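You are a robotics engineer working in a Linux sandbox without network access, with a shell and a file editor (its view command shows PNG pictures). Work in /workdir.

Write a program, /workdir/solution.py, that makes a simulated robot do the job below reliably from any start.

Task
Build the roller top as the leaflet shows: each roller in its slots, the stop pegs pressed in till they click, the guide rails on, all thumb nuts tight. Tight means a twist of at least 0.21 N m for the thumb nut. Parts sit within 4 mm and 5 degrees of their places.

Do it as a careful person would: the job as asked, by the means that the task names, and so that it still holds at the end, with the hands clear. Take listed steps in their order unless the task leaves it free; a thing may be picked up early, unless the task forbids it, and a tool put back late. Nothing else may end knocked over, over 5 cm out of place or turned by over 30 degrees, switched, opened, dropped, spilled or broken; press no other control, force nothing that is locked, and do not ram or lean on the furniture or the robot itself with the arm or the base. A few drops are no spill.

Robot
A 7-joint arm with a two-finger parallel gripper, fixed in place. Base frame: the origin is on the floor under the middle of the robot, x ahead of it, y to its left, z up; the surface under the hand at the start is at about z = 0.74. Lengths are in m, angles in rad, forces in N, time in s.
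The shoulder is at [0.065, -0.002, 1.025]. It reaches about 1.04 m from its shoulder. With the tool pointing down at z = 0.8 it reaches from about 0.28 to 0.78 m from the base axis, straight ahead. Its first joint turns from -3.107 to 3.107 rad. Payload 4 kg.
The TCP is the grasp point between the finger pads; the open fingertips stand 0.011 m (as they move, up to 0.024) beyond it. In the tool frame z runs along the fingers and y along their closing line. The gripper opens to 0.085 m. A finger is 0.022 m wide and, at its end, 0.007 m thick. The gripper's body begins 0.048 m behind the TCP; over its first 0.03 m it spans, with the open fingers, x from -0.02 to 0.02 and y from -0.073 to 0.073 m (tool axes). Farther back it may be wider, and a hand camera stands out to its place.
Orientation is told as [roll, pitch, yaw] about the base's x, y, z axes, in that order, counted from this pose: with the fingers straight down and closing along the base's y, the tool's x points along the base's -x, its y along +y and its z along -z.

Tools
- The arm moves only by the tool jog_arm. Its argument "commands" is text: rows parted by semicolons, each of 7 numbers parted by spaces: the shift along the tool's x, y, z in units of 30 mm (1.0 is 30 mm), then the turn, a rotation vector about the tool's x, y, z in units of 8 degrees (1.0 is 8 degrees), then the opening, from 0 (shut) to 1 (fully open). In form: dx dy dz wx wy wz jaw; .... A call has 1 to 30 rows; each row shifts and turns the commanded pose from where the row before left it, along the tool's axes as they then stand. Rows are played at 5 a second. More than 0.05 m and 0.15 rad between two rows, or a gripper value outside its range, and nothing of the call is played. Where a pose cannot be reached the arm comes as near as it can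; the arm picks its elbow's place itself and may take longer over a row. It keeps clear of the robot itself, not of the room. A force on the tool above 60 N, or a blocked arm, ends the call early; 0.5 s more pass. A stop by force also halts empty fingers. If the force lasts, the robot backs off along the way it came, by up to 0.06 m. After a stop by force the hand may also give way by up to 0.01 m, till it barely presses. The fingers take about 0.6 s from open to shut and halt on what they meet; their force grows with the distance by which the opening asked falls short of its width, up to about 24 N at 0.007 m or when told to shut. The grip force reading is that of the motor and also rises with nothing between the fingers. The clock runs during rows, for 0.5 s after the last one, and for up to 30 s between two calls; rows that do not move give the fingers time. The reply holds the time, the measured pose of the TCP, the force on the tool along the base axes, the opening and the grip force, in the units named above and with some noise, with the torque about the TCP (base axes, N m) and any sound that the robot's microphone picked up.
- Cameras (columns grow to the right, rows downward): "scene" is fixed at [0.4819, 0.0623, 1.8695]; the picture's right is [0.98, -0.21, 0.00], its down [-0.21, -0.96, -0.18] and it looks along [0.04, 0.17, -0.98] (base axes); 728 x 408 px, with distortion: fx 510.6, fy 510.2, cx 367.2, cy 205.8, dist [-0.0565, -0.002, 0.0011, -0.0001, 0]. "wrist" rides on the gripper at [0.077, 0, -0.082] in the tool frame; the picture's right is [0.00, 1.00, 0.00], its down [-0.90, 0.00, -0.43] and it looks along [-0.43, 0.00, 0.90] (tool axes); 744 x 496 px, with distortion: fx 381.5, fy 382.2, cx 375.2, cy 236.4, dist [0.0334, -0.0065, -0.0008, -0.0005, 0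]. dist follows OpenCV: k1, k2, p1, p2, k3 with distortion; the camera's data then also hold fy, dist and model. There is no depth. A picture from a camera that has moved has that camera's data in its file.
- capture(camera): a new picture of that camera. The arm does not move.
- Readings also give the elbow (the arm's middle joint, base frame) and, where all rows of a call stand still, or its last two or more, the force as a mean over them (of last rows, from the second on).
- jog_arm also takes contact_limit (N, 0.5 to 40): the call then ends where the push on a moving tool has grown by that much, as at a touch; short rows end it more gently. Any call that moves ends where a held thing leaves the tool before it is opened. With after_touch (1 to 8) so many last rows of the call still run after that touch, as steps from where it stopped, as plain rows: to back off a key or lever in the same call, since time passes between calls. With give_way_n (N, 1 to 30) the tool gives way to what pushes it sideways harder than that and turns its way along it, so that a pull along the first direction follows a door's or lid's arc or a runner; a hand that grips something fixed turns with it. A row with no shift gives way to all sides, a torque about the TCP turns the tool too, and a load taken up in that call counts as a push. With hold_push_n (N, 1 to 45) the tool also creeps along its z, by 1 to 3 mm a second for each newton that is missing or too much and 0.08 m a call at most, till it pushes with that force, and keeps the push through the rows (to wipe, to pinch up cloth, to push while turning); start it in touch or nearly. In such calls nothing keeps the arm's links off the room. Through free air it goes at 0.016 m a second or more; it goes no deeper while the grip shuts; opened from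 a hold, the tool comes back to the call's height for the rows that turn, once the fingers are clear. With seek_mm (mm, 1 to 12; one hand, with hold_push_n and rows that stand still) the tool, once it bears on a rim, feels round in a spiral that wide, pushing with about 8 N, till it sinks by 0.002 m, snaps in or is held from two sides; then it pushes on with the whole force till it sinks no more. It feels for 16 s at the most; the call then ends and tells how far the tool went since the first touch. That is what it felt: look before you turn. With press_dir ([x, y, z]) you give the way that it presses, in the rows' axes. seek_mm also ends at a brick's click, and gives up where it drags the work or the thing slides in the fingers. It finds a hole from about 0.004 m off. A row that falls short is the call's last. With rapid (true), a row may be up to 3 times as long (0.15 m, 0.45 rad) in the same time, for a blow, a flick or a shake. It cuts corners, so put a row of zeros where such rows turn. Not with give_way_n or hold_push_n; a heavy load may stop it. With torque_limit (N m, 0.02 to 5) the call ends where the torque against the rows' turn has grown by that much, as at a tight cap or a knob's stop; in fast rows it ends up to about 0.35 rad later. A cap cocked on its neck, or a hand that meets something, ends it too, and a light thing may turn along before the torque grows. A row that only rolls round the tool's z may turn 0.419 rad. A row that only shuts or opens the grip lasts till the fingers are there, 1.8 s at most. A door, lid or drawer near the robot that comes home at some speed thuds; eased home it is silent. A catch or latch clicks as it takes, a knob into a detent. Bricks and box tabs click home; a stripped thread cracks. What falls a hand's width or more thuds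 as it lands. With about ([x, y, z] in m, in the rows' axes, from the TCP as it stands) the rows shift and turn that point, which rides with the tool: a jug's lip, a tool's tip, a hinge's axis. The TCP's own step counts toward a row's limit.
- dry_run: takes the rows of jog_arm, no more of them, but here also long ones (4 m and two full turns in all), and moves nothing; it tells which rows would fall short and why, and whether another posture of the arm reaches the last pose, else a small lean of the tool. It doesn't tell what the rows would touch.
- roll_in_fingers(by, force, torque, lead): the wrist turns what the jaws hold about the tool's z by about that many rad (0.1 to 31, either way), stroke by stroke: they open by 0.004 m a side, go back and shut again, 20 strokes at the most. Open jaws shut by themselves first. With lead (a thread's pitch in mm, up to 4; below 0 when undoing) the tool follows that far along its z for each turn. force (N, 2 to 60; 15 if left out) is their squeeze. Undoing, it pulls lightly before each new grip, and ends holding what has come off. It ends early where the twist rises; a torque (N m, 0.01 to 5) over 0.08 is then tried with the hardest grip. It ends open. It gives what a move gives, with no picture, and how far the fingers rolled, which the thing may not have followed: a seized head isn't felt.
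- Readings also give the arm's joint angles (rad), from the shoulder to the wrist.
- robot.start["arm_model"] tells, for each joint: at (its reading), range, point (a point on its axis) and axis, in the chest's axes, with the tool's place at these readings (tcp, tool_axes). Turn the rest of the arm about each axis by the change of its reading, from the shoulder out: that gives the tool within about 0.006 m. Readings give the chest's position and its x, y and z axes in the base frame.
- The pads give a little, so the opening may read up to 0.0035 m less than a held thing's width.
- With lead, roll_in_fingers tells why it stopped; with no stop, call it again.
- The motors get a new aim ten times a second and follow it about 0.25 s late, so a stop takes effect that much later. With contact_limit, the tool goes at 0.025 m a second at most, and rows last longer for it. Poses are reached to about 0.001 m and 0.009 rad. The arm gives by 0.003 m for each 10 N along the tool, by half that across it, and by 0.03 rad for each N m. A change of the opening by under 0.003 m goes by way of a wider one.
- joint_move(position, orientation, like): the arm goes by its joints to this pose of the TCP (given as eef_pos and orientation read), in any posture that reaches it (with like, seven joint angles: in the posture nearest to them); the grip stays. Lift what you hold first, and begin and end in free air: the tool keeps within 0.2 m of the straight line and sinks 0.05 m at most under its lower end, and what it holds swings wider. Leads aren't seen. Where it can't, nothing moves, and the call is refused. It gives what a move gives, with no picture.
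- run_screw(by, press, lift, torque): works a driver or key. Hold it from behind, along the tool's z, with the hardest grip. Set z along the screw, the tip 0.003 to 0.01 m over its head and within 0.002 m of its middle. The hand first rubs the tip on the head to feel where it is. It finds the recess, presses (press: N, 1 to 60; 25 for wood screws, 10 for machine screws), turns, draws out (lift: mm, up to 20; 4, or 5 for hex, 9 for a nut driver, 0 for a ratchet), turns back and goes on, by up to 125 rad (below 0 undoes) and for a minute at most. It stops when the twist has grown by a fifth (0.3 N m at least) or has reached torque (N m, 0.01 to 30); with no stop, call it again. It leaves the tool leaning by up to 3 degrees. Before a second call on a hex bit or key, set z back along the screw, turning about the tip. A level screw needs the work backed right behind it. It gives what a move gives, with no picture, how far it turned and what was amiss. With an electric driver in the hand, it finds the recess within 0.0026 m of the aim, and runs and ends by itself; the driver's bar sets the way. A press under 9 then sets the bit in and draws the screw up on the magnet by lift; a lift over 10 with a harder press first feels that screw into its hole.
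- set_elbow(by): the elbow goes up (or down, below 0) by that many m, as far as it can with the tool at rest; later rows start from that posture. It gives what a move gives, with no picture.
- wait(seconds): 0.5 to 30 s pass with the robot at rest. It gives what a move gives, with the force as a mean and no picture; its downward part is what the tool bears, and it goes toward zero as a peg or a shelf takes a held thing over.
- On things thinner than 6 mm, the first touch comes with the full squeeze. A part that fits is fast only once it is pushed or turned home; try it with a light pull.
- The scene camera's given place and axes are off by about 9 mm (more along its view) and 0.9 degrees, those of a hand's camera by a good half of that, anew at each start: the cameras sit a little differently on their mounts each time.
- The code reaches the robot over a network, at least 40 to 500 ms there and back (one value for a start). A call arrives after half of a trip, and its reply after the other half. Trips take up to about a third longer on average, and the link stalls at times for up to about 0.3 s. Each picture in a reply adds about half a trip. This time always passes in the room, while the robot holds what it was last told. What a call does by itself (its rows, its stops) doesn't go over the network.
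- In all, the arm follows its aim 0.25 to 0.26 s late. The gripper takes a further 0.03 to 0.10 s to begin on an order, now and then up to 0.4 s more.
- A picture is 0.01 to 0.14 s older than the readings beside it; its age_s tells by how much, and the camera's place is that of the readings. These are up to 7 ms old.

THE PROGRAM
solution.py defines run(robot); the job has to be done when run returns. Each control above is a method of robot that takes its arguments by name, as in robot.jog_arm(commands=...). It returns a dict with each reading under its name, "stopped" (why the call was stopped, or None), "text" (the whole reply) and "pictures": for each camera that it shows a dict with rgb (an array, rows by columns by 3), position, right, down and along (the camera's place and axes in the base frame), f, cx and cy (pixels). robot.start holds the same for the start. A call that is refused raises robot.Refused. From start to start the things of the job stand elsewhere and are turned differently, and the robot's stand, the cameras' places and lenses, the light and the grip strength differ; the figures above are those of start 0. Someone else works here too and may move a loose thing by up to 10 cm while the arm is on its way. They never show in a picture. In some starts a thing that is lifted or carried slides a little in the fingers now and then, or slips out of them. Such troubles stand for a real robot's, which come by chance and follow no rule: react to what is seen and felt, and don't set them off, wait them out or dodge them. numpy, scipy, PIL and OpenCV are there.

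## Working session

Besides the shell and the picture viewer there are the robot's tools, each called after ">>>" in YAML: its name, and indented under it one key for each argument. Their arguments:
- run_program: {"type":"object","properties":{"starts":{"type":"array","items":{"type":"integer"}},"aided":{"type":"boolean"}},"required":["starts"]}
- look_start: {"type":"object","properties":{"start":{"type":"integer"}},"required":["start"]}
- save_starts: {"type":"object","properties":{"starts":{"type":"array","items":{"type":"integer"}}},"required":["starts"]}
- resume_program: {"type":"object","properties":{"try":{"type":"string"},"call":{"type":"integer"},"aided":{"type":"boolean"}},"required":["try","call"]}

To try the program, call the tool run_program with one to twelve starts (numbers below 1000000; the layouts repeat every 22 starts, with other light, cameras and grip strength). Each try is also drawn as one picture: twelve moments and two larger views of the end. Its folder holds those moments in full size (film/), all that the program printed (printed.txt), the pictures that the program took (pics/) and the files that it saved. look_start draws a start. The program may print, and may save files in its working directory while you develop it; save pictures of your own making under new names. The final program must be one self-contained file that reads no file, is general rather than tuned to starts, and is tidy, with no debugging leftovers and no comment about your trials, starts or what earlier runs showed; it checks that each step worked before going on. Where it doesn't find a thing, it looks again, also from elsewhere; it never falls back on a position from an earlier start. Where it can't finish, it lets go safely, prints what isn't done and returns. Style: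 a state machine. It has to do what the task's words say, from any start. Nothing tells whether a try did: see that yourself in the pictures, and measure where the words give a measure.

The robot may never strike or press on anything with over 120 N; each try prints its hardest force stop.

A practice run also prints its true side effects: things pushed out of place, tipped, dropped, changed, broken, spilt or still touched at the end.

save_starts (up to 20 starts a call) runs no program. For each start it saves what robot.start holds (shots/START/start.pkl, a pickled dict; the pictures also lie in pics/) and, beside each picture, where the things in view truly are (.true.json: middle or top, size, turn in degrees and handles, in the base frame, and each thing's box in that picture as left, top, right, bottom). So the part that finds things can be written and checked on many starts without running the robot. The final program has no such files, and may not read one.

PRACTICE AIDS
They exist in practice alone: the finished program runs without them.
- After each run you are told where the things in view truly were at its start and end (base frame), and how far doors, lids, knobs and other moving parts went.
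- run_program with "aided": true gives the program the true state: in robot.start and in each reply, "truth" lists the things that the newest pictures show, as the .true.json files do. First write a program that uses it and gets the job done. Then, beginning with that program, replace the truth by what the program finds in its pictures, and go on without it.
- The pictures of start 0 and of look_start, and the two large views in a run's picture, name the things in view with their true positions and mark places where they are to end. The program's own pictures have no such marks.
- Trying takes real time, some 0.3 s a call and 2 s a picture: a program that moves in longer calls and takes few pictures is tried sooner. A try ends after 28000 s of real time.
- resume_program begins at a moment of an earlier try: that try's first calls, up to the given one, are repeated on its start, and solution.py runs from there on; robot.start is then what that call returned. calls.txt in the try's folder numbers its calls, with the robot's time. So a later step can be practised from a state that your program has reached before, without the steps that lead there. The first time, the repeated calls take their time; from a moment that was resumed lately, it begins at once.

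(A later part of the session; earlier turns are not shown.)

```bash
cd /workdir && wc -l dev/p*.py && cat dev/p1_head.py
```

```text
  603 dev/p1_head.py
  129 dev/p2_find.py
  209 dev/p3_arm.py
  148 dev/p4_plan.py
  481 dev/p5_job.py
 1570 total
"""Builds the roller top: brake rollers, plain rollers, stop pegs, guide rails, thumb nuts.

The scene camera tells roughly where the work lies. Everything else is measured with the wrist
camera, by fitting edge models of the parts to its pictures, and checked by touch.
Lengths are in m, angles in rad, forces in N. Poses are 4 x 4 matrices in the base frame.
"""
import enum
import functools
import itertools
from dataclasses import dataclass

import cv2
import numpy as np
from scipy.spatial.transform import Rotation

# The frame, from its middle on the table: x toward the peg holes, z up.
FRAME_HALF = 0.175
WALL_IN, WALL_OUT, WALL_TOP = 0.0645, 0.0805, 0.034
SLOT_X = -0.150 + 0.044 * np.arange(7)
SLOT_HALF, SLOT_MOUTH, SLOT_FLOOR = 0.0046, 0.0068, 0.020
PLATE_TOP = 0.007
BAR_X, BAR_TOP = 0.1408, 0.026
HOLE_X, HOLE_Y, HOLE_R, PEG_SEAT_Z = 0.158, 0.028, 0.0053, 0.037
STUD_X, STUD_Y, STUD_R, STUD_TOP = 0.128, 0.0725, 0.0029, 0.0608

# The parts, each from its middle. Rollers and rails lie along x, pegs and nuts stand along z.
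ROLLER_R, ROLLER_BODY, ROLLER_CAP, ROLLER_PIN_R = 0.014, 0.059, 0.062, 0.004
PEG_R, PEG_HALF, PEG_BODY = 0.00975, 0.025, (-0.0102, 0.0238)
RAIL_R, RAIL_HALF, RAIL_HOLE_R = 0.008, 0.170, 0.0036
NUT_R, NUT_HALF, NUT_BODY, NUT_CAP_R, NUT_CAP_Z = 0.0139, 0.0085, (-0.003, 0.0083), 0.0127, 0.0098

TABLE_Z = 0.74
RACK_Z = 0.020
BRAKE_SLOTS = (3, 6)

# The hand and the arm.
TIP = 0.0237
PAD_HALF = 0.011
FULL_OPENING = 0.085
SHOULDER = np.array([0.06, 0.0, 1.025])
UPPER_ARM, FOREARM, WRIST_BACK = 0.4208, 0.3145, 0.3095
NEAREST, REACH, MOST_TWIST = 0.26, 0.726, 2.6
CAMERA_LEAN = 0.445

X, Y, Z = np.eye(3)


# ---------------------------------------------------------------------------------- geometry

def wrap(angle):
    return (angle + np.pi) % (2 * np.pi) - np.pi


def unit(v):
    return v / (np.linalg.norm(v, axis=-1, keepdims=True) + 1e-12)


def ramp(value, low, high):
    return np.clip((value - low) / (high - low), 0, 1)


def turn(vector):
    return Rotation.from_rotvec(vector).as_matrix()


def turn_of(matrix):
    return Rotation.from_matrix(matrix).as_rotvec()


def pose(position=(0, 0, 0), axes=np.eye(3)):
    result = np.eye(4)
    result[:3, :3], result[:3, 3] = axes, position
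    return result


def inverse(p):
    return pose(-p[:3, :3].T @ p[:3, 3], p[:3, :3].T)


def carry(p, points):
    return np.asarray(points) @ p[:3, :3].T + p[:3, 3]


def shifted(p, by):
    return pose(p[:3, 3] + by, p[:3, :3])


def turned(p, vector, about):
    r = turn(vector)
    return pose(about + r @ (p[:3, 3] - about), r @ p[:3, :3])


def yaw_of(p):
    return np.arctan2(p[1, 0], p[0, 0])


def tool_axes(heading, pitch=0.0, roll=0.0):
    """Fingers down with the camera toward heading; pitch swings the fingers that way too."""
    return turn(Z * heading) @ turn(X * (np.pi + roll)) @ turn(Y * pitch)


def apart(a, b):
    return np.linalg.norm(a[:2, 3] - b[:2, 3])


@dataclass
class Solid:
    """A box with rounded edges that may hide a thing or stand in the hand's way."""
    place: np.ndarray
    half: tuple
    radius: float = 0.0

    def distance(self, points):
        q = np.abs(carry(inverse(self.place), points)) - self.half + self.radius
        return np.linalg.norm(np.maximum(q, 0), axis=-1) + np.minimum(q.max(-1), 0) - self.radius

    def hides(self, points, eye):
        back = inverse(self.place)
        p = carry(back, points)
        ray = carry(back, eye) - p + 1e-9
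        half = np.array(self.half) - 0.0004
        a, b = (-half - p) / ray, (half - p) / ray
        enter, leave = np.minimum(a, b).max(1), np.maximum(a, b).min(1)
        return (leave > enter) & (leave > 0) & (enter < 1)


def block(place, low, high):
    low, high = np.array(low), np.array(high)
    return Solid(place @ pose((low + high) / 2), np.abs(high - low) / 2)


def hand_boxes(opening):
    """Corners of the boxes that make up the two fingers, in the tool frame."""
    half, back = opening / 2, 0.013 * (opening / FULL_OPENING) ** 3
    boxes = [((-PAD_HALF, half, -0.014), (PAD_HALF, half + 0.0075, TIP)),
             ((-0.008, half, -0.020), (0.008, half + 0.0135, 0.015)),
             ((-0.019, min(half, 0.012), -0.050), (0.019, half + 0.0135, -0.019)),
             ((-0.0135, half, -0.050), (0.0135, half + 0.033, -0.020))]
    return [(np.array(low) * (1, side, 1) - Z * back, np.array(high) * (1, side, 1) - Z * back)
            for low, high in boxes for side in (-1, 1)]


HAND_BODY = (((-0.020, -0.073, -0.078), (0.020, 0.073, -0.048)), ((-0.040, -0.064, -0.150), (0.040, 0.064, -0.078)),
             ((0.040, -0.045, -0.125), (0.102, 0.045, -0.070)), ((-0.062, -0.030, -0.130), (-0.040, 0.030, -0.088)),
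             ((-0.048, -0.048, -0.330), (0.082, 0.048, -0.150)))


def skin(low, high, spacing):
    """Points on the faces of a box."""
    ticks = [np.linspace(a, b, int(abs(b - a) / spacing) + 2) for a, b in zip(low, high)]
    points = np.array(list(itertools.product(*ticks)))
    return points[(np.isclose(points, low) | np.isclose(points, high)).any(1)]


@functools.lru_cache(maxsize=None)
def hand_points(opening):
    return np.vstack([skin(*box, 0.009) for box in hand_boxes(opening)] + [skin(*box, 0.025) for box in HAND_BODY])


def corners(low, high):
    return np.array(list(itertools.product(*zip(low, high))))


# ---------------------------------------------------------------------------------- pictures

CLIPPED = 250
TABLE_OVER_PLATE = np.array([2.66, 2.52, 2.17])


def table_tint(picture):
    """The commonest bright colour of a downward picture, which is that of the table."""
    rgb = picture["rgb"][::4, ::4].reshape(-1, 3) + 1.0
    rgb = rgb[(rgb.mean(1) > min(np.median(rgb.mean(1)), 130)) & (rgb.max(1) < CLIPPED)]
    hue = np.log(rgb[:, [0, 2]] / rgb[:, [1]])
    counts, red, blue = np.histogram2d(*hue.T, bins=100, range=[(-0.75, 0.75)] * 2)
    i, j = np.unravel_index(cv2.GaussianBlur(counts, (0, 0), 1.2).argmax(), counts.shape)
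    return np.median(rgb[np.abs(hue - (red[i], blue[j])).max(1) < 0.05], axis=0)


def camera_pose(picture):
    axes = np.array([picture["right"], picture["down"], picture["along"]]).T
    return pose(picture["position"], turn(turn_of(axes)))


class View:
    """A picture with its camera. That of the wrist sits at mount on the tool."""

    def __init__(self, picture, tint, tool=None, mount=None, opening=None, margin=4):
        self.picture, self.tool, self.opening = picture, tool, opening
        self.rgb = cv2.GaussianBlur(picture["rgb"].astype(np.float32), (0, 0), 0.7)
        self.size = np.array(self.rgb.shape[1::-1])
        self.tint = np.float32(tint)
        self.layers = {}
        self.set_mount(mount, margin)

    def set_mount(self, mount, margin=4):
        """Places the camera, and marks the pixels that the fingers leave open."""
        self.camera = camera_pose(self.picture) if self.tool is None else self.tool @ mount
        self.eye = self.camera[:3, 3]
        hand = np.zeros(self.rgb.shape[:2], np.uint8)
        if self.tool is not None:
            for box in hand_boxes(self.opening):
                outline = self.project(carry(self.tool, corners(*box)))
                cv2.fillConvexPoly(hand, cv2.convexHull(outline.astype(np.int32)), 1)
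            hand = cv2.dilate(hand, np.ones((2 * margin + 1,) * 2, np.uint8))
        self.open = np.float32(hand == 0)

    def project(self, points):
        p = self.picture
        q = (points - self.eye) @ self.camera[:3, :3]
        depth = np.maximum(q[..., 2], 1e-3)
        x, y = np.clip(q[..., 0] / depth, -2, 2), np.clip(q[..., 1] / depth, -2, 2)
        k1, k2, p1, p2 = p["dist"][:4]
        r = x * x + y * y
        gain = 1 + k1 * r + k2 * r * r
        return np.stack([p["f"] * (x * gain + 2 * p1 * x * y + p2 * (r + 2 * x * x)) + p["cx"],
                         p["fy"] * (y * gain + p1 * (r + 2 * y * y) + 2 * p2 * x * y) + p["cy"]], -1)

    @staticmethod
    def read(image, pixels, how=cv2.INTER_LINEAR):
        pixels = np.float32(pixels)
        return cv2.remap(image, pixels[..., 0], pixels[..., 1], how)

    def colour(self, name):
        """How much each pixel looks like the named colour, from 0 to 1."""
        if not self.layers:
            raw = cv2.GaussianBlur(self.rgb, (0, 0), 0.7)
            soft = (raw + 2) / self.tint
            soft = np.where(raw > CLIPPED, soft.max(2, keepdims=True), soft)    # glare passes for table
            r, g, b = soft[..., 0], soft[..., 1], soft[..., 2]
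            cool, green = np.log(b / r), np.log(g / r)
            plain = ramp(np.abs(cool), 0.15, 0.08) * ramp(np.abs(green), 0.10, 0.05)
            lit = g[(plain > 0.9) & (g > 0.5)]
            value = soft.mean(2) / (np.median(lit) if lit.size > 0.05 * g.size else 1.0)
            table = plain * ramp(value, 0.35, 0.5)
            red = ramp(green, -0.55, -0.85) * ramp(cool, -0.2, -0.4)
            yellow = ramp(np.log(b / g), -0.16, -0.32) * ramp(green / np.minimum(cool, -0.01), 0.36, 0.27)
            grey = ramp(cool, 0.06, 0.15) * ramp(cool, 0.9, 0.6)
            dark = ramp(value, 0.62, 0.42) * ramp(cool, -0.2, -0.05) * ramp(cool, 0.9, 0.6)
            self.layers = {
                "table": table, "thing": 1 - table, "red": red, "yellow": yellow,
                "blue": ramp(cool, 0.6, 0.95) * ramp(np.log(b / g), 0.3, 0.5),
                "grey": grey * ramp(value, 0.27, 0.42),
                "paper": np.maximum(grey * ramp(value, 0.25, 0.4), 0.5 * (raw.min(2) > CLIPPED)),
                "dark": np.maximum(dark, grey * ramp(value, 0.85, 0.65)),
                "wood": ramp(cool, -0.15, -0.28) * ramp(green, -0.1, -0.18) * (1 - red) * (1 - yellow)}
        return np.float32(self.layers[name])


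def plate_tint(view, frame):
    """The table's colour in this light, judged by the frame's dark floor, which no glare washes out."""
    pixels = view.project(carry(frame, skin((-0.11, -0.04, PLATE_TOP), (0.11, 0.04, PLATE_TOP), 0.005)))[None]
    return TABLE_OVER_PLATE * np.median(view.read(view.rgb, pixels)[view.read(view.open, pixels) > 0.9] + 1, axis=0)


def share(views, colour, points, solids=()):
    """The mean of a colour over the points, wherever they are in sight."""
    total, count = 0.0, 0
    for view in views:
        visible = in_sight(points, view.eye, solids)
        if len(visible):
            pixels = view.project(visible)[None]
            seen = view.read(view.open, pixels) > 0.9
            total, count = total + view.read(view.colour(colour), pixels)[seen].sum(), count + seen.sum()
    return total / max(count, 1)


def from_above(views, colour, centre, radius, step):
    """A map of a colour on the level plane through centre, from -0.5 to 0.5 (0: unseen), and its points."""
    ticks = np.arange(-radius, radius, step)
    grid = centre + ticks[None, :, None] * X + ticks[:, None, None] * Y
    total = count = np.zeros(grid.shape[:2], np.float32)
    for view in views:
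        pixels = view.project(grid)
        seen = view.read(view.open, pixels) > 0.9
        total, count = total + (view.read(view.colour(colour), pixels) - 0.5) * seen, count + seen
    return total / np.maximum(count, 1), grid


# ------------------------------------------------------------------------------- edge models
# An edge sample is a row: its point, the way its edge runs, and the way into its surface.

def line(a, b, count, inward=Z):
    a, b = np.array(a, float), np.array(b, float)
    points = a + (b - a) * (np.arange(count)[:, None] + 1) / (count + 1)
    return np.hstack([points, np.tile(unit(b - a), (count, 1)), np.tile(inward, (count, 1))])


def ring(centre, radius, count, axis=Z, inward=1.0):
    u = Y if axis[0] else X
    angle = np.arange(count)[:, None] * 2 * np.pi / count
    out = np.cos(angle) * u + np.sin(angle) * np.cross(axis, u)
    return np.hstack([centre + radius * out, np.cross(axis, out), -inward * out])


def flanks(eye, axis, radius, low, high, count, base=np.zeros(3)):
    """The two straight edges that a cylinder shows to the eye."""
    toward = eye - base - ((eye - base) @ axis) * axis
    cosine = min(radius / np.linalg.norm(toward), 0.9)
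    edges = []
    for side in (-1, 1):
        out = cosine * unit(toward) + side * np.sqrt(1 - cosine ** 2) * np.cross(axis, unit(toward))
        edges.append(line(base + radius * out + low * axis, base + radius * out + high * axis, count, -out))
    return np.vstack(edges)


def cylinder(eye, axis, radius, low, high, count, capped=False):
    """The outline of a cylinder; if capped, that of its side alone."""
    edges = [flanks(eye, axis, radius, low, high, count)]
    for end, way in ((low, -axis), (high, axis)):
        rim = ring(end * axis, radius, 40, axis)
        side_seen = (unit(eye - rim[:, :3]) * -rim[:, 6:]).sum(1)
        if (eye - end * axis) @ way > 0 and not capped:
            edges.append(rim[side_seen < 0])
        else:
            rim[:, 6:] = -way
            edges.append(rim[side_seen > (0.25 if capped else 0)])
    return np.vstack(edges)


def roller_edges(eye):
    return cylinder(eye, X, ROLLER_R, -ROLLER_BODY, ROLLER_BODY, 30, capped=True)


def peg_edges(eye):
    return cylinder(eye, Z, PEG_R, *PEG_BODY, 10)


def nut_edges(eye):
    cap = ring(NUT_CAP_Z * Z, NUT_CAP_R, 40)
    return np.vstack([cylinder(eye, Z, NUT_R, *NUT_BODY, 4), cap[(unit(eye - cap[:, :3]) * cap[:, 6:]).sum(1) < 0.1]])


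def rail_edges(eye):
    half = np.array([RAIL_HALF, RAIL_R, RAIL_R])
    edges = [ring(np.array([x, 0, RAIL_R]), RAIL_HOLE_R, 16, inward=-1.0) for x in (-STUD_X, STUD_X)]
    for (i, j, k), a, b in itertools.product(((0, 1, 2), (1, 0, 2), (2, 0, 1)), (-1, 1), (-1, 1)):
        along, u, v = np.eye(3)[[i, j, k]]
        if (a * eye[j] > half[j]) != (b * eye[k] > half[k]):
            middle = a * half[j] * u + b * half[k] * v
            edges.append(line(middle - half[i] * along, middle + half[i] * along,
                              (70, 6, 2)[i], -unit(a * u + b * v)))
    return np.vstack(edges)


def teeth(gap):
    return zip(np.r_[-FRAME_HALF, SLOT_X + gap], np.r_[SLOT_X - gap, FRAME_HALF])


def frame_solids(place, slotted=False):
    solids = [block(place, (BAR_X, -WALL_IN, 0), (FRAME_HALF, WALL_IN, BAR_TOP)),
              block(place, (-FRAME_HALF, -WALL_IN, 0), (FRAME_HALF, WALL_IN, PLATE_TOP))]
    for s in (-1, 1):
        spans = [(-FRAME_HALF, FRAME_HALF, SLOT_FLOOR if slotted else WALL_TOP)]
        if slotted:
            spans += [(a, b, WALL_TOP - 0.003) for a, b in teeth(SLOT_HALF)]
            spans += [(a, b, WALL_TOP) for a, b in teeth(SLOT_MOUTH)]
        else:
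            solids += [Solid(place @ pose((x, s * STUD_Y, STUD_TOP / 2)), (0.003, 0.003, STUD_TOP / 2))
                       for x in (-STUD_X, STUD_X)]
        solids += [block(place, (a, s * WALL_IN, 0), (b, s * WALL_OUT, top)) for a, b, top in spans]
    return solids


def fixed_frame_edges():
    edges = [line((x, -0.06, z), (x, 0.06, z), 16)
             for x, z in ((BAR_X, BAR_TOP), (FRAME_HALF, BAR_TOP), (-FRAME_HALF, PLATE_TOP))]
    for s in (-1, 1):
        edges.append(ring(np.array([HOLE_X, s * HOLE_Y, BAR_TOP]), HOLE_R, 14))
        edges.append(line((-FRAME_HALF, s * WALL_OUT, PLATE_TOP), (FRAME_HALF, s * WALL_OUT, PLATE_TOP), 16))
        for a, b in teeth(SLOT_MOUTH):
            edges.append(line((a, s * WALL_IN, WALL_TOP), (b, s * WALL_IN, WALL_TOP), 5))
            edges.append(line((a, s * WALL_OUT, WALL_TOP), (b, s * WALL_OUT, WALL_TOP), 3))
            edges += [line((x, s * WALL_IN, WALL_TOP), (x, s * WALL_OUT, WALL_TOP),
                           4 if abs(x) == FRAME_HALF else 2) for x in (a, b)]
        for x, y in itertools.product(SLOT_X, (s * WALL_IN, s * WALL_OUT)):
            edges.append(line((x - SLOT_HALF, y, SLOT_FLOOR), (x + SLOT_HALF, y, SLOT_FLOOR), 1))
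            edges += [line((x + d, y, SLOT_FLOOR + 0.001), (x + d, y, WALL_TOP - 0.005), 2)
                      for d in (-SLOT_HALF, SLOT_HALF)]
    return np.vstack(edges)


FRAME_EDGES = fixed_frame_edges()
FRAME_BODY = frame_solids(pose(), slotted=True)


def in_sight(edges, eye, solids):
    hidden = np.zeros(len(edges), bool)
    for solid in solids:
        hidden |= solid.hides(edges[:, :3], eye)
    return edges[~hidden]


def frame_edges(eye):
    studs = [flanks(eye, Z, STUD_R, WALL_TOP + 0.002, STUD_TOP - 0.001, 5, np.array([x, y, 0]))
             for x in (-STUD_X, STUD_X) for y in (-STUD_Y, STUD_Y)]
    return in_sight(np.vstack([FRAME_EDGES] + studs), eye, FRAME_BODY)


@dataclass(frozen=True)
class Kind:
    name: str
    edges: object
    colour: str
    half: tuple             # of the box around it
    width: float = 0.0      # between the fingers
    rest: float = 0.0       # height of its middle where it waits
    low: float = 0.0        # how far under its middle the fingertips may reach
    entry: float = 0.0      # how far over its seat it first meets the frame
    home: float = 0.0       # how far over its seat it may come to rest when it is set down

    @property
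    def long(self):
        return self.half[0] > 0.05

    def solid(self, place):
        return Solid(place, self.half, 0.0 if self is RAIL else 0.7 * min(self.half))


ROLLER_BOX = (ROLLER_CAP, ROLLER_R, ROLLER_R)
FRAME = Kind("roller frame", frame_edges, "thing", (FRAME_HALF, WALL_OUT, WALL_TOP))
BRAKE = Kind("brake roller", roller_edges, "blue", ROLLER_BOX, 0.028, RACK_Z, 0.012, 0.014, 0.003)
PLAIN = Kind("plain roller", roller_edges, "grey", ROLLER_BOX, 0.028, RACK_Z, 0.012, 0.014, 0.003)
PEG = Kind("stop peg", peg_edges, "red", (PEG_R, PEG_R, PEG_HALF), 0.020, PEG_HALF, 0.001, 0.015, 0.0135)
RAIL = Kind("guide rail", rail_edges, "yellow", (RAIL_HALF, RAIL_R, RAIL_R), 0.016, RAIL_R, 0.003, 0.027, 0.003)
NUT = Kind("thumb nut", nut_edges, "dark", (NUT_R, NUT_R, NUT_HALF), 0.028, NUT_HALF, 0.006, 0.011, 0.009)
ROLLERS = (BRAKE, PLAIN)
BUILD_ORDER = (BRAKE, PLAIN, PEG, RAIL, NUT)


# ----------------------------------------------------------------------------------- fitting

PROFILE_STEP = 0.5
SCATTER = np.random.default_rng(0).uniform(-1, 1, (4000, 6))


@dataclass
class Fit:
    place: np.ndarray
    support: float = 0.0    # share of the edge samples in sight that found an edge
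    found: int = 0          # how many did
    seen: float = 0.0       # share of the edge samples that is in sight


@dataclass
class Profiles:
    """Edge strength across the model's edges in one view, and how the edges move with the pose."""
    points: np.ndarray
    slope: np.ndarray
    offsets: np.ndarray
    strength: np.ndarray
    total: int
    trust: float = 1.0

    def rows(self, about, axes):
        return np.hstack([self.slope @ axes, np.cross(self.points - about, self.slope) @ axes])

    def peaks(self):
        """The offset of the likeliest edge for each sample, and whether there is one."""
        s = self.strength
        crest = (s[:, 1:-1] >= s[:, :-2]) & (s[:, 1:-1] > s[:, 2:])
        near = np.exp(-0.5 * (self.offsets[1:-1] / self.offsets[-1]) ** 2)
        k = (crest * s[:, 1:-1] * near).argmax(1) + 1
        before, peak, after = (s[np.arange(len(s)), k + d] for d in (-1, 0, 1))
        fine = np.clip(0.5 * (before - after) / np.minimum(before - 2 * peak + after, -1e-6), -0.5, 0.5)
        return self.offsets[k] + fine * PROFILE_STEP, crest.any(1) & (peak > 0.03)


def profiles(view, kind, place, solids, span):
    edges = kind.edges(carry(inverse(place), view.eye))
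    total, axes = len(edges), place[:3, :3]
    edges = np.hstack([carry(place, edges[:, :3]), edges[:, 3:6] @ axes.T, edges[:, 6:] @ axes.T])
    edges = in_sight(edges, view.eye, solids)
    pixels = view.project(edges[:, :3])
    inside = (pixels > 4).all(1) & (pixels < view.size - 5).all(1)
    inside[inside] = view.open[pixels[inside, 1].astype(int), pixels[inside, 0].astype(int)] > 0
    if inside.sum() < 4:
        return None
    points, pixels, edges = edges[inside, :3], pixels[inside], edges[inside]
    motion = np.stack([view.project(points + 1e-4 * e) - pixels for e in (X, Y, Z)], -1) / 1e-4
    along = unit(np.einsum("nij,nj->ni", motion, edges[:, 3:6]))
    across = np.c_[-along[:, 1], along[:, 0]]
    across *= np.where(np.einsum("ni,nij,nj->n", across, motion, edges[:, 6:]) > 0, -1, 1)[:, None]
    count = int(span / PROFILE_STEP) + 5
    offsets = np.arange(-count, count + 1) * PROFILE_STEP
    track = pixels[:, None] + offsets[None, :, None] * across[:, None]
    rgb = sum(view.read(view.rgb, track + d * along[:, None], cv2.INTER_CUBIC) for d in (-1, 0, 1)) / 3
    step = np.linalg.norm(rgb[:, 5:-3] - rgb[:, 3:-5], axis=2)
    strength = step / (np.linalg.norm(rgb, axis=2).mean(1, keepdims=True) + 60)
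    if kind is not FRAME:
        colour = view.read(view.colour(kind.colour), track)
        weight = ramp(colour[:, :-8] - colour[:, 8:], 0.05, 0.4)
        if kind is PLAIN:       # it may lie against the frame, which is as grey
            weight = np.maximum(weight, 0.5 * colour[:, :-8])
        if kind is NUT:         # its top may shine grey, and the frame's floor is as dark
            weight = np.maximum(weight, 0.7 * np.maximum(colour, view.read(view.colour("grey"), track))[:, :-8])
        if kind is RAIL:        # its holes are yellow inside, but dark
            weight = np.maximum(weight, ramp(rgb[:, :-8, 0] / (rgb[:, 8:, 0] + 5), 1.5, 2.0))
        strength *= weight
    strength *= view.read(view.open, track[:, 4:-4]) > 0.9
    return Profiles(points, np.einsum("ni,nij->nj", across, motion), offsets[4:-4], strength, total)


def nudged(place, change, axes):
    return shifted(turned(place, axes @ change[3:], place[:3, 3]), axes @ change[:3])


def robust_step(rows, offsets, prior, pull, scale=2.0):
    """Least squares for rows @ step = offsets that discounts outliers and keeps near pull."""
    step = np.zeros(rows.shape[1])
    for _ in range(6):
        weight = 1 / (1 + ((offsets - rows @ step) / scale) ** 2)
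        normal = (rows.T * weight) @ rows + np.diag(prior ** -2.0)
        step = np.linalg.solve(normal, (rows.T * weight) @ offsets + pull / prior ** 2)
        scale = max(0.6, scale * 0.7)
    return step


def all_profiles(view, kind, place, solids, span, built):
    """The profiles of a model and of the parts built into it, which are given as (kind, local pose)."""
    bodies = [k.solid(place @ local) for k, local in built]
    taken = [profiles(view, kind, place, [*solids, *bodies], span)]
    for (k, local), own in zip(built, bodies):
        others = [body for body in bodies if body is not own]
        taken.append(profiles(view, k, place @ local, [*solids, *others, *frame_solids(place)], span))
        if taken[-1] is not None:
            taken[-1].trust = 0.4       # they have some play in their seats
    return [p for p in taken if p is not None]


def vote(views, kind, place, solids, play, axes, built):
    """The change of pose within play that brings the most edge samples onto edges."""
    changes = np.vstack([np.zeros(6), SCATTER * play])
    score = np.zeros(len(changes))
    for view in views:
        scale = view.picture["f"] / np.linalg.norm(view.eye - place[:3, 3])
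        span = np.clip(scale * (max(play[:3]) + 0.5 * max(kind.half) * max(play[3:])), 4, 60)
        for p in all_profiles(view, kind, place, solids, span, built):
            soft = cv2.GaussianBlur(np.float32(np.tanh(p.strength / 0.08)), (0, 1), 1 + span / 8, sigmaY=0.01)
            index = (p.rows(place[:3, 3], axes) @ changes.T - p.offsets[0]) / PROFILE_STEP + 0.5
            score += np.take_along_axis(soft, np.clip(index, 0, soft.shape[1] - 1).astype(int), 1).sum(0)
    return changes[(score * (1 - 0.03 * ((changes / play) ** 2).sum(1))).argmax()]


def fit(views, kind, guess, play, solids=(), axes=None, search=True, built=()):
    """Fits a model. play bounds the shifts along and the turns about the given axes."""
    axes = guess[:3, :3] if axes is None else axes
    play = np.maximum(play, 1e-6)
    place, total = guess, np.zeros(6)
    if search:
        for part in (1.0, 0.35):
            change = vote(views, kind, place, solids, play * part, axes, built)
            place, total = nudged(place, change, axes), total + change
    for span in (4.0, 3.0, 2.5):
        taken = [p for view in views for p in all_profiles(view, kind, place, solids, span, built)]
        if not taken:
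            return Fit(guess)
        rows = np.vstack([p.rows(place[:3, 3], axes) for p in taken])
        offsets, valid = (np.concatenate(part) for part in zip(*(p.peaks() for p in taken)))
        trust = np.concatenate([np.full(len(p.points), p.trust) for p in taken])
        rows, offsets = rows * trust[:, None], offsets * trust
        change = robust_step(rows[valid], offsets[valid], play / 2, -total)
        place, total = nudged(place, change, axes), total + change
    good = valid & (np.abs(offsets - rows @ change) < (1.6 if kind is NUT else 1.1))
    return Fit(place, good.mean(), int(good.sum()), len(good) / sum(p.total for p in taken))


def slide_to_holes(views, rail, reach=0.055):
    """The rail's pose, slid along its length till its holes are where they are seen; None if none is seen."""
    shifts = np.arange(-reach, reach, 0.0005)
    score = np.zeros(len(shifts))
    for view, x in itertools.product(views, (-STUD_X, STUD_X)):
        hole, face = [-0.0015 * X, 0 * X, 0.0015 * X], [-0.008 * np.sign(x) * X, -0.0055 * Y, 0.0055 * Y]
        pixels = view.project(carry(rail, np.array(hole + face)[:, None] + (x + shifts)[:, None] * X + RAIL_R * Z))
        red = view.read(view.rgb, pixels)[..., 0] + 5
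        seen = (view.read(view.open, pixels).min(0) > 0.9) & (view.read(view.colour("yellow"), pixels)[3:].min(0) > 0.3)
        score += seen * np.maximum(0.9 - red[:3].mean(0) / red[3:].min(0), 0)
    return rail @ pose(shifts[score.argmax()] * X) if score.max() > 0.15 else None


def calibrate(views, places, mount):
    """The camera's true mount and the frame's pose, from the frame as fitted in each view."""
    place = places[0]
    prior = np.array([0.02, 0.02, 0.0005, 1e-5, 1e-5, 0.05] + [0.006] * 3 + [0.01] * 3)
    total = np.zeros(12)
    total[2] = place[2, 3] - TABLE_Z
    for span in (2.5, 5.0, 4.0, 3.0, 2.5, 2.5):
        rows, offsets = [], []
        for view, own in zip(views, places):
            p = profiles(view, FRAME, own, (), span)
            offset, valid = p.peaks()
            gap = p.points - carry(place @ inverse(own), p.points)
            offsets.append((offset + (p.slope * gap).sum(1))[valid])
            rows.append(np.hstack([p.rows(place[:3, 3], np.eye(3)), -p.rows(view.eye, view.camera[:3, :3])])[valid])
        rows, offsets = np.vstack(rows), np.concatenate(offsets)
        change = robust_step(rows, offsets, prior, -total, scale=2.0 if places[0] is places[-1] else 20.0)
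        total += change
        place = nudged(place, change[:6], np.eye(3))
        mount = mount @ pose(change[6:9], turn(change[9:]))
        places = [place] * len(views)
        for view in views:
            view.set_mount(mount, 8)
    return mount, place
```

```bash
cd /workdir && cat dev/p2_find.py dev/p3_arm.py
```

```text
# ----------------------------------------------------------------------------------- finding

MAP_STEP = 0.003
LEAFLET_HALF, LEAFLET_LEAN = (0.21, 0.15), np.radians(30)
CLUTTER_TOP = 0.024
SURE = 1.35


@dataclass(eq=False)
class Part:
    kind: Kind
    place: np.ndarray
    merit: float = 0.0      # how well the pictures bear it out

    @property
    def solid(self):
        return self.kind.solid(self.place)


def matches(image, grid, stencil, size, yaws, spacing):
    """Yields the poses at which a stencil, given as (inside, outside) of u and v, suits the map best."""
    ticks = MAP_STEP * np.arange(-int(size / MAP_STEP), int(size / MAP_STEP) + 1)
    x, y = np.meshgrid(ticks, ticks)
    best, best_yaw = np.full(image.shape, -1, np.float32), np.zeros(image.shape)
    for yaw in yaws:
        inside, outside = stencil(x * np.cos(yaw) + y * np.sin(yaw), y * np.cos(yaw) - x * np.sin(yaw))
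        kernel = np.float32(inside / inside.sum() - outside / outside.sum())
        score = cv2.filter2D(image, -1, kernel, borderType=cv2.BORDER_CONSTANT)
        best_yaw[score > best] = yaw
        best = np.maximum(best, score)
    while best.max() > 0.25:
        at = np.unravel_index(best.argmax(), best.shape)
        place = pose(grid[at], turn(Z * best_yaw[at]))
        yield best[at], place
        best[(np.abs(carry(inverse(place), grid)[..., :2]) < spacing).all(-1)] = -1


def candidates(views, kind, centre, radius, height):
    """Yields the places, best first, where something has the outline and colour of the kind."""
    length, width = kind.half[:2]
    rounding = 0.0 if kind.long else width

    def stencil(u, v):
        gap = Solid(pose(), (length, width, 1.0), rounding).distance(np.stack([u, v, 0 * u], -1))
        return gap < -0.001, (gap > 0.003) & (gap < 0.012)

    image, grid = from_above(views, kind.colour, np.r_[centre[:2], height], radius + length, MAP_STEP)
    yaws = np.linspace(0, np.pi, int(np.clip(3.5 * length / width, 36, 72)), endpoint=False) if kind.long else [0.0]
    return matches(image, grid, stencil, np.hypot(length, width) + 0.012, yaws, (length + 0.012, width + 0.012))


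def on_table(frame):
    return pose((*frame[:2, 3], TABLE_Z), turn(Z * yaw_of(frame)))


def find_frame(views, centre, radius, solids, built):
    for _, place in itertools.islice(candidates(views, FRAME, centre, radius, TABLE_Z + 0.015), 4):
        fits = [fit(views, FRAME, on_table(place) @ pose(axes=turn(Z * half_turn)), (0.02, 0.02, 0.025, 0, 0, 0.08),
                    solids, built=built) for half_turn in (0, np.pi)]
        best = max(fits, key=lambda f: f.support)
        log('frame?', [(f.support, f.found) for f in fits])  #D
        if best.support > 0.55 and best.found > 80:
            return on_table(best.place)
    return None


def track_frame(views, frame, solids, built):
    """The frame as measured anew near where it was, or None."""
    fits = [(trust, fit(views, FRAME, frame, reach * np.array([1, 1, 0, 0, 0, 3.5]), solids, search=trust < 1, built=built))
            for reach, trust in ((0.002, 1.0), (0.005, 0.95), (0.016, 0.85))]
    best = max(fits, key=lambda f: f[0] * f[1].support)[1]
    log('frame', [f.support for _, f in fits], best.found, between(frame, best.place) * 1e3)  #D
    return on_table(best.place) if best.support > 0.5 and best.found >= 30 else None


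def find_leaflet(views, frame):
    """The leaflet leans back from its lower edge, which parts the table from its paper."""
    def stencil(u, v):
        inside = (np.abs(u) < LEAFLET_HALF[0] - 0.01) & (v > 0) & (v < 0.03)
        return inside, 1.0 * (np.abs(u) < LEAFLET_HALF[0]) * (v < 0) * (v > -0.012) + \
            1.0 * (np.abs(np.abs(u) - LEAFLET_HALF[0] - 0.035) < 0.025) * (v > 0) * (v < 0.03)

    image, grid = from_above(views, "paper", frame[:3, 3], 0.55, MAP_STEP)
    yaws = azimuth_of(frame[:3, 3]) - np.pi / 2 + np.linspace(-1, 1, 50)
    for score, place in itertools.islice(matches(image, grid, stencil, 0.28, yaws, (0.3, 0.03)), 6):
        along, across, _ = np.abs(carry(inverse(frame), place[:3, 3]))
        if score > 0.3 and along < 0.24 and 0.11 < across < 0.34 and radius_of(place[:3, 3]) > radius_of(frame[:3, 3]):
            leaning = place @ pose(axes=turn(X * -LEAFLET_LEAN))
            return [block(leaning, (-LEAFLET_HALF[0], 0, 0), (LEAFLET_HALF[0], 0.08, 2 * LEAFLET_HALF[1]))]
    return []


def over_frame(frame, place, margin=0.0):
    return (np.abs(carry(inverse(frame), place[:3, 3])[:2]) < np.array(FRAME.half[:2]) + margin).all()


def find_parts(views, kind, wanted, frame, solids, doubted):
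    """The likeliest parts of a kind that wait on the table. Doubted places have to look all the better."""
    play = (0.012, 0.008, 0.006, 0, 0, 0.06) if kind.long else (0.008, 0.008, 0.002, 0, 0, 0)
    found = []
    for score, place in itertools.islice(candidates(views, kind, frame[:3, 3], 0.66, TABLE_Z + kind.rest), 14):
        if sum(part.merit > SURE for part in found) == wanted:
            break
        if over_frame(frame, place, 0.012 * (kind is PLAIN)) or not share(views, kind.colour, place[None, :3, 3], solids):
            continue
        result = fit(views, kind, place, play, solids)
        merit = result.support + score - 0.5 * sum(apart(result.place, other) < 0.015 for other in doubted)
        log('cand', kind.name, score, result.support, result.found, result.place[:3, 3])  #D
        if result.found >= 20 and result.support > 0.4 and \
                all(apart(result.place, part.place) > kind.width for part in found):
            found.append(Part(kind, result.place, merit))
    return sorted(found, key=lambda part: -part.merit)[:wanted]


class Clutter:
    """The wooden things on the table, as something that low fingers have to keep away from."""

    def __init__(self, views, centre):
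        image, grid = from_above(views, "wood", np.r_[centre[:2], TABLE_Z + 0.015], 0.7, MAP_STEP)
        wood = cv2.morphologyEx(np.uint8(image > 0), cv2.MORPH_OPEN, np.ones((3, 3), np.uint8))
        self.gaps = MAP_STEP * (cv2.distanceTransform(1 - wood, cv2.DIST_L2, 3) -
                                cv2.distanceTransform(wood, cv2.DIST_L2, 3))
        self.corner = grid[0, 0, :2]

    def distance(self, points):
        i, j = np.moveaxis(np.clip((points[..., :2] - self.corner) / MAP_STEP + 0.5, 0, len(self.gaps) - 1), -1, 0)
        return np.maximum(self.gaps[j.astype(int), i.astype(int)], points[..., 2] - TABLE_Z - CLUTTER_TOP)


# --------------------------------------------------------------------------------------- arm

ROW_SHIFT, ROW_TURN, ROWS_PER_CALL = 0.03, np.radians(8), 30
FLIP = turn(X * np.pi)
UPRIGHT = np.diag([-1.0, 1.0, -1.0])
CAMERA_IN_TOOL = pose((0.077, 0, -0.082), turn(Y * -CAMERA_LEAN) @ turn(Z * np.pi / 2))


class Trouble(Exception):
    """A step did not go as it should."""


def azimuth_of(point):
    return np.arctan2(point[1] - SHOULDER[1], point[0] - SHOULDER[0])


def radius_of(point):
    return np.linalg.norm(point[:2] - SHOULDER[:2])


def around(azimuth, radius, height):
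    return SHOULDER * (1, 1, 0) + (radius * np.cos(azimuth), radius * np.sin(azimuth), height)


def between(a, b):
    """The shift and the turn that lead from one pose to another, in base axes."""
    return np.r_[b[:3, 3] - a[:3, 3], turn_of(b[:3, :3] @ a[:3, :3].T)]


def posture(tool):
    """With the elbow up: the wrist's distance from the shoulder, the upper arm's lean, the wrist's bend."""
    wrist = tool[:3, 3] - WRIST_BACK * tool[:3, 2] - SHOULDER
    stretch = np.linalg.norm(wrist)
    slope = np.arccos(wrist[2] / stretch)
    upper, fore = (np.arccos(np.clip((a * a + stretch ** 2 - b * b) / (2 * a * stretch), -1, 1))
                   for a, b in ((UPPER_ARM, FOREARM), (FOREARM, UPPER_ARM)))
    outward = unit(wrist * (1, 1, 0))
    return stretch, slope - upper, np.pi - slope - fore - np.arctan2(tool[:3, 2] @ outward, -tool[2, 2])


def within_reach(tool):
    """The pose, shifted in or out as far as the arm needs to reach it at ease."""
    outward = 0.003 * turn(Z * azimuth_of(tool[:3, 3])) @ X
    for _ in range(100):
        stretch, lean, _ = posture(tool)
        if stretch > REACH:
            tool = shifted(tool, -outward)
        elif stretch < NEAREST or lean < 0.28:
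            tool = shifted(tool, outward)
        else:
            break
    return tool


def polar(tool):
    """Azimuth, radius, height, twist (0 with the camera outward), pitch and roll."""
    azimuth = azimuth_of(tool[:3, 3])
    heading, roll, pitch = Rotation.from_matrix(tool[:3, :3] @ FLIP).as_euler("ZXY")
    return np.array([azimuth, radius_of(tool[:3, 3]), tool[2, 3], wrap(heading - azimuth), -pitch, roll])


def from_polar(q):
    return pose(around(*q[:3]), tool_axes(q[0] + q[3], q[4], q[5]))


def viewpoint(target, distance, heading, pitch=CAMERA_LEAN):
    """The tool pose at which the camera looks at the target from that far."""
    axes = tool_axes(heading, pitch) @ CAMERA_IN_TOOL[:3, :3]
    return within_reach(pose(target - distance * axes[:, 2], axes) @ inverse(CAMERA_IN_TOOL))


class Arm:
    """Moves the tool. aim is where it has been told to be, tool is where it is."""

    def __init__(self, robot):
        self.robot, self.reply = robot, robot.start
        self.aim, self.jaw = self.tool, self.opening
        self.keep_off, self.heard = [], ""
        self.burden = np.zeros((0, 3))      # points of what the hand holds, in the tool frame

    @property
    def tool(self):
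        axes = Rotation.from_euler("xyz", self.reply["orientation"]).as_matrix() @ UPRIGHT
        return pose(self.reply["eef_pos"], axes)

    @property
    def opening(self):
        return self.reply["opening"]

    @property
    def stopped(self):
        return self.reply["stopped"]

    @property
    def force(self):
        return np.array(self.reply.get("mean force", self.reply["ft_force"]))

    def play(self, rows, **limits):
        """Plays rows of (pose, opening). Tells whether all of them were played."""
        for first in range(0, len(rows), ROWS_PER_CALL):
            lines = []
            for target, self.jaw in rows[first:first + ROWS_PER_CALL]:
                step, self.aim = inverse(self.aim) @ target, target
                numbers = (*step[:3, 3] / ROW_SHIFT, *turn_of(step[:3, :3]) / ROW_TURN,
                           np.clip(self.jaw / FULL_OPENING, 0, 1))
                lines.append(" ".join(f"{n:.5f}" for n in numbers))
            self.reply = self.robot.jog_arm(commands=";".join(lines), **limits)
            self.heard += str(self.reply.get("heard", ""))
            trace(self, limits)  #D
            if self.stopped or "hold_push_n" in limits:
                self.aim = self.tool
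            if self.stopped:
                return False
        return True

    def rows_along(self, waypoints, jaw, step, start=None):
        rows, start = [], self.aim if start is None else start
        for goal in waypoints:
            change = between(start, goal)
            count = int(max(np.linalg.norm(change[:3]) / step, np.linalg.norm(change[3:]) / 0.14)) + 1
            rows += [(nudged(start, change * (k + 1) / count, np.eye(3)), jaw) for k in range(count)]
            start = goal
        return rows

    def move(self, *waypoints, jaw=None, step=0.035, rest=1):
        """Goes through free air, straight from each pose to the next."""
        self.run(self.rows_along(waypoints, self.jaw if jaw is None else jaw, step), rest)

    def run(self, rows, rest):
        if not self.play(rows + rows[-1:] * rest):
            raise Trouble(f"the arm was stopped: {self.stopped}")
        miss = between(self.aim, self.tool)
        distance = np.linalg.norm(miss[:3])
        self.aim = nudged(self.aim, (0.25 if distance < 0.0016 else 0.8) * miss, np.eye(3))
        if distance > 0.012:
            log(self.reply['text'])  #D
            raise Trouble("the arm did not get there")

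    def travel(self, goal, height, jaw=None, rest=3):
        """Rises to the height, swings round the base and comes down on the goal."""
        self.raise_elbow()
        start, end = polar(self.aim), polar(goal)
        joint = self.reply["joint angles"][6]
        start[3] = joint + wrap(start[3] - joint)
        start[2], end[2] = max(start[2], height), max(end[2], height)
        change = np.abs(end - start)
        count = int(max(np.hypot(change[0] * max(start[1], end[1]), np.hypot(*change[1:3])) / 0.033,
                        (change[0] + np.linalg.norm(change[3:])) / 0.13)) + 2
        route = [self.drawn_in(within_reach(from_polar(q))) for q in np.linspace(start, end, count)]
        rise = self.rows_along(route[:1], self.jaw, 0.02)
        self.run(rise + self.rows_along(route[1:] + [goal], self.jaw if jaw is None else jaw, 0.035, route[0]), rest)

    def drawn_in(self, tool):
        """The pose, drawn toward the base till the hand is clear of what stands tall."""
        inward = -0.005 * turn(Z * azimuth_of(tool[:3, 3])) @ X
        points = np.vstack([hand_points(0.05), self.burden])
        for _ in range(30):
            if all(solid.distance(carry(tool, points)).min() > 0.015 for solid in self.keep_off):
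                break
            tool = shifted(tool, inward)
        return tool

    def raise_elbow(self):
        """Brings the arm back to its plain posture, with the elbow up, if it has strayed from it."""
        joints, wrist = self.reply["joint angles"], carry(self.tool, -WRIST_BACK * Z)
        if joints[1] < 0 or abs(joints[2]) > 1.4:
            if self.aim[2, 3] < 0.97:
                self.move(within_reach(shifted(self.aim, Z * (0.97 - self.aim[2, 3]))))
            azimuth = float(azimuth_of(wrist))
            self.reply = self.robot.joint_move(position=around(azimuth, 0.42, 1.03).tolist(),
                                               orientation=[0.0, 0.0, wrap(azimuth - np.pi)],
                                               like=[azimuth, 0.35, 0.0, 1.57, 0.0, 1.22, 0.0])
            self.aim = self.tool
            log('unfolded', joints, self.reply['joint angles'], self.reply['text'])  #D
        elif abs((self.reply["elbow"] - SHOULDER) @ unit(np.cross(Z, wrist - SHOULDER))) > 0.1:
            log('elbow', self.reply['elbow'], self.reply['joint angles'])  #D
            self.reply = self.robot.set_elbow(by=0.2)
            self.aim = self.tool
            log('   ->', self.reply['elbow'], self.reply['joint angles'])  #D

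    def settle(self, *waypoints, step=0.02):
        """Like move, but corrects what the arm falls short by, as long as it touches nothing."""
        self.move(*waypoints, step=step)
        for _ in range(3):
            miss = between(self.tool, waypoints[-1])
            if np.linalg.norm(self.force) > 8:
                raise Trouble("the hand has met something")
            if np.linalg.norm(miss[:2]) < 0.0011 and abs(miss[2]) < 0.0016:
                break
            self.move(waypoints[-1])

    def feel(self, by, limit, step=0.005):
        """Goes on by that much, or till a touch. Tells whether there was a touch."""
        return not self.play(self.rows_along([shifted(self.aim, by)], self.jaw, step), contact_limit=limit)

    def bear_down(self, poses, force, **more):
        """Goes through the poses, all the while pushing down with that force."""
        down = (self.aim[:3, :3].T @ -Z).round(4).tolist()
        self.play([(p, self.jaw) for p in poses], hold_push_n=force, press_dir=down, **more)

    def grip(self, opening, rest=0):
        self.play([(self.aim, opening)] * (1 + rest))

    def rolling(self, by, jaw, step):
        """The rows that turn the tool about its own axis."""
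        count = int(abs(by) / step) + 1
        return [(self.aim @ pose(axes=turn(Z * by * (k + 1) / count)), jaw) for k in range(count)]
```

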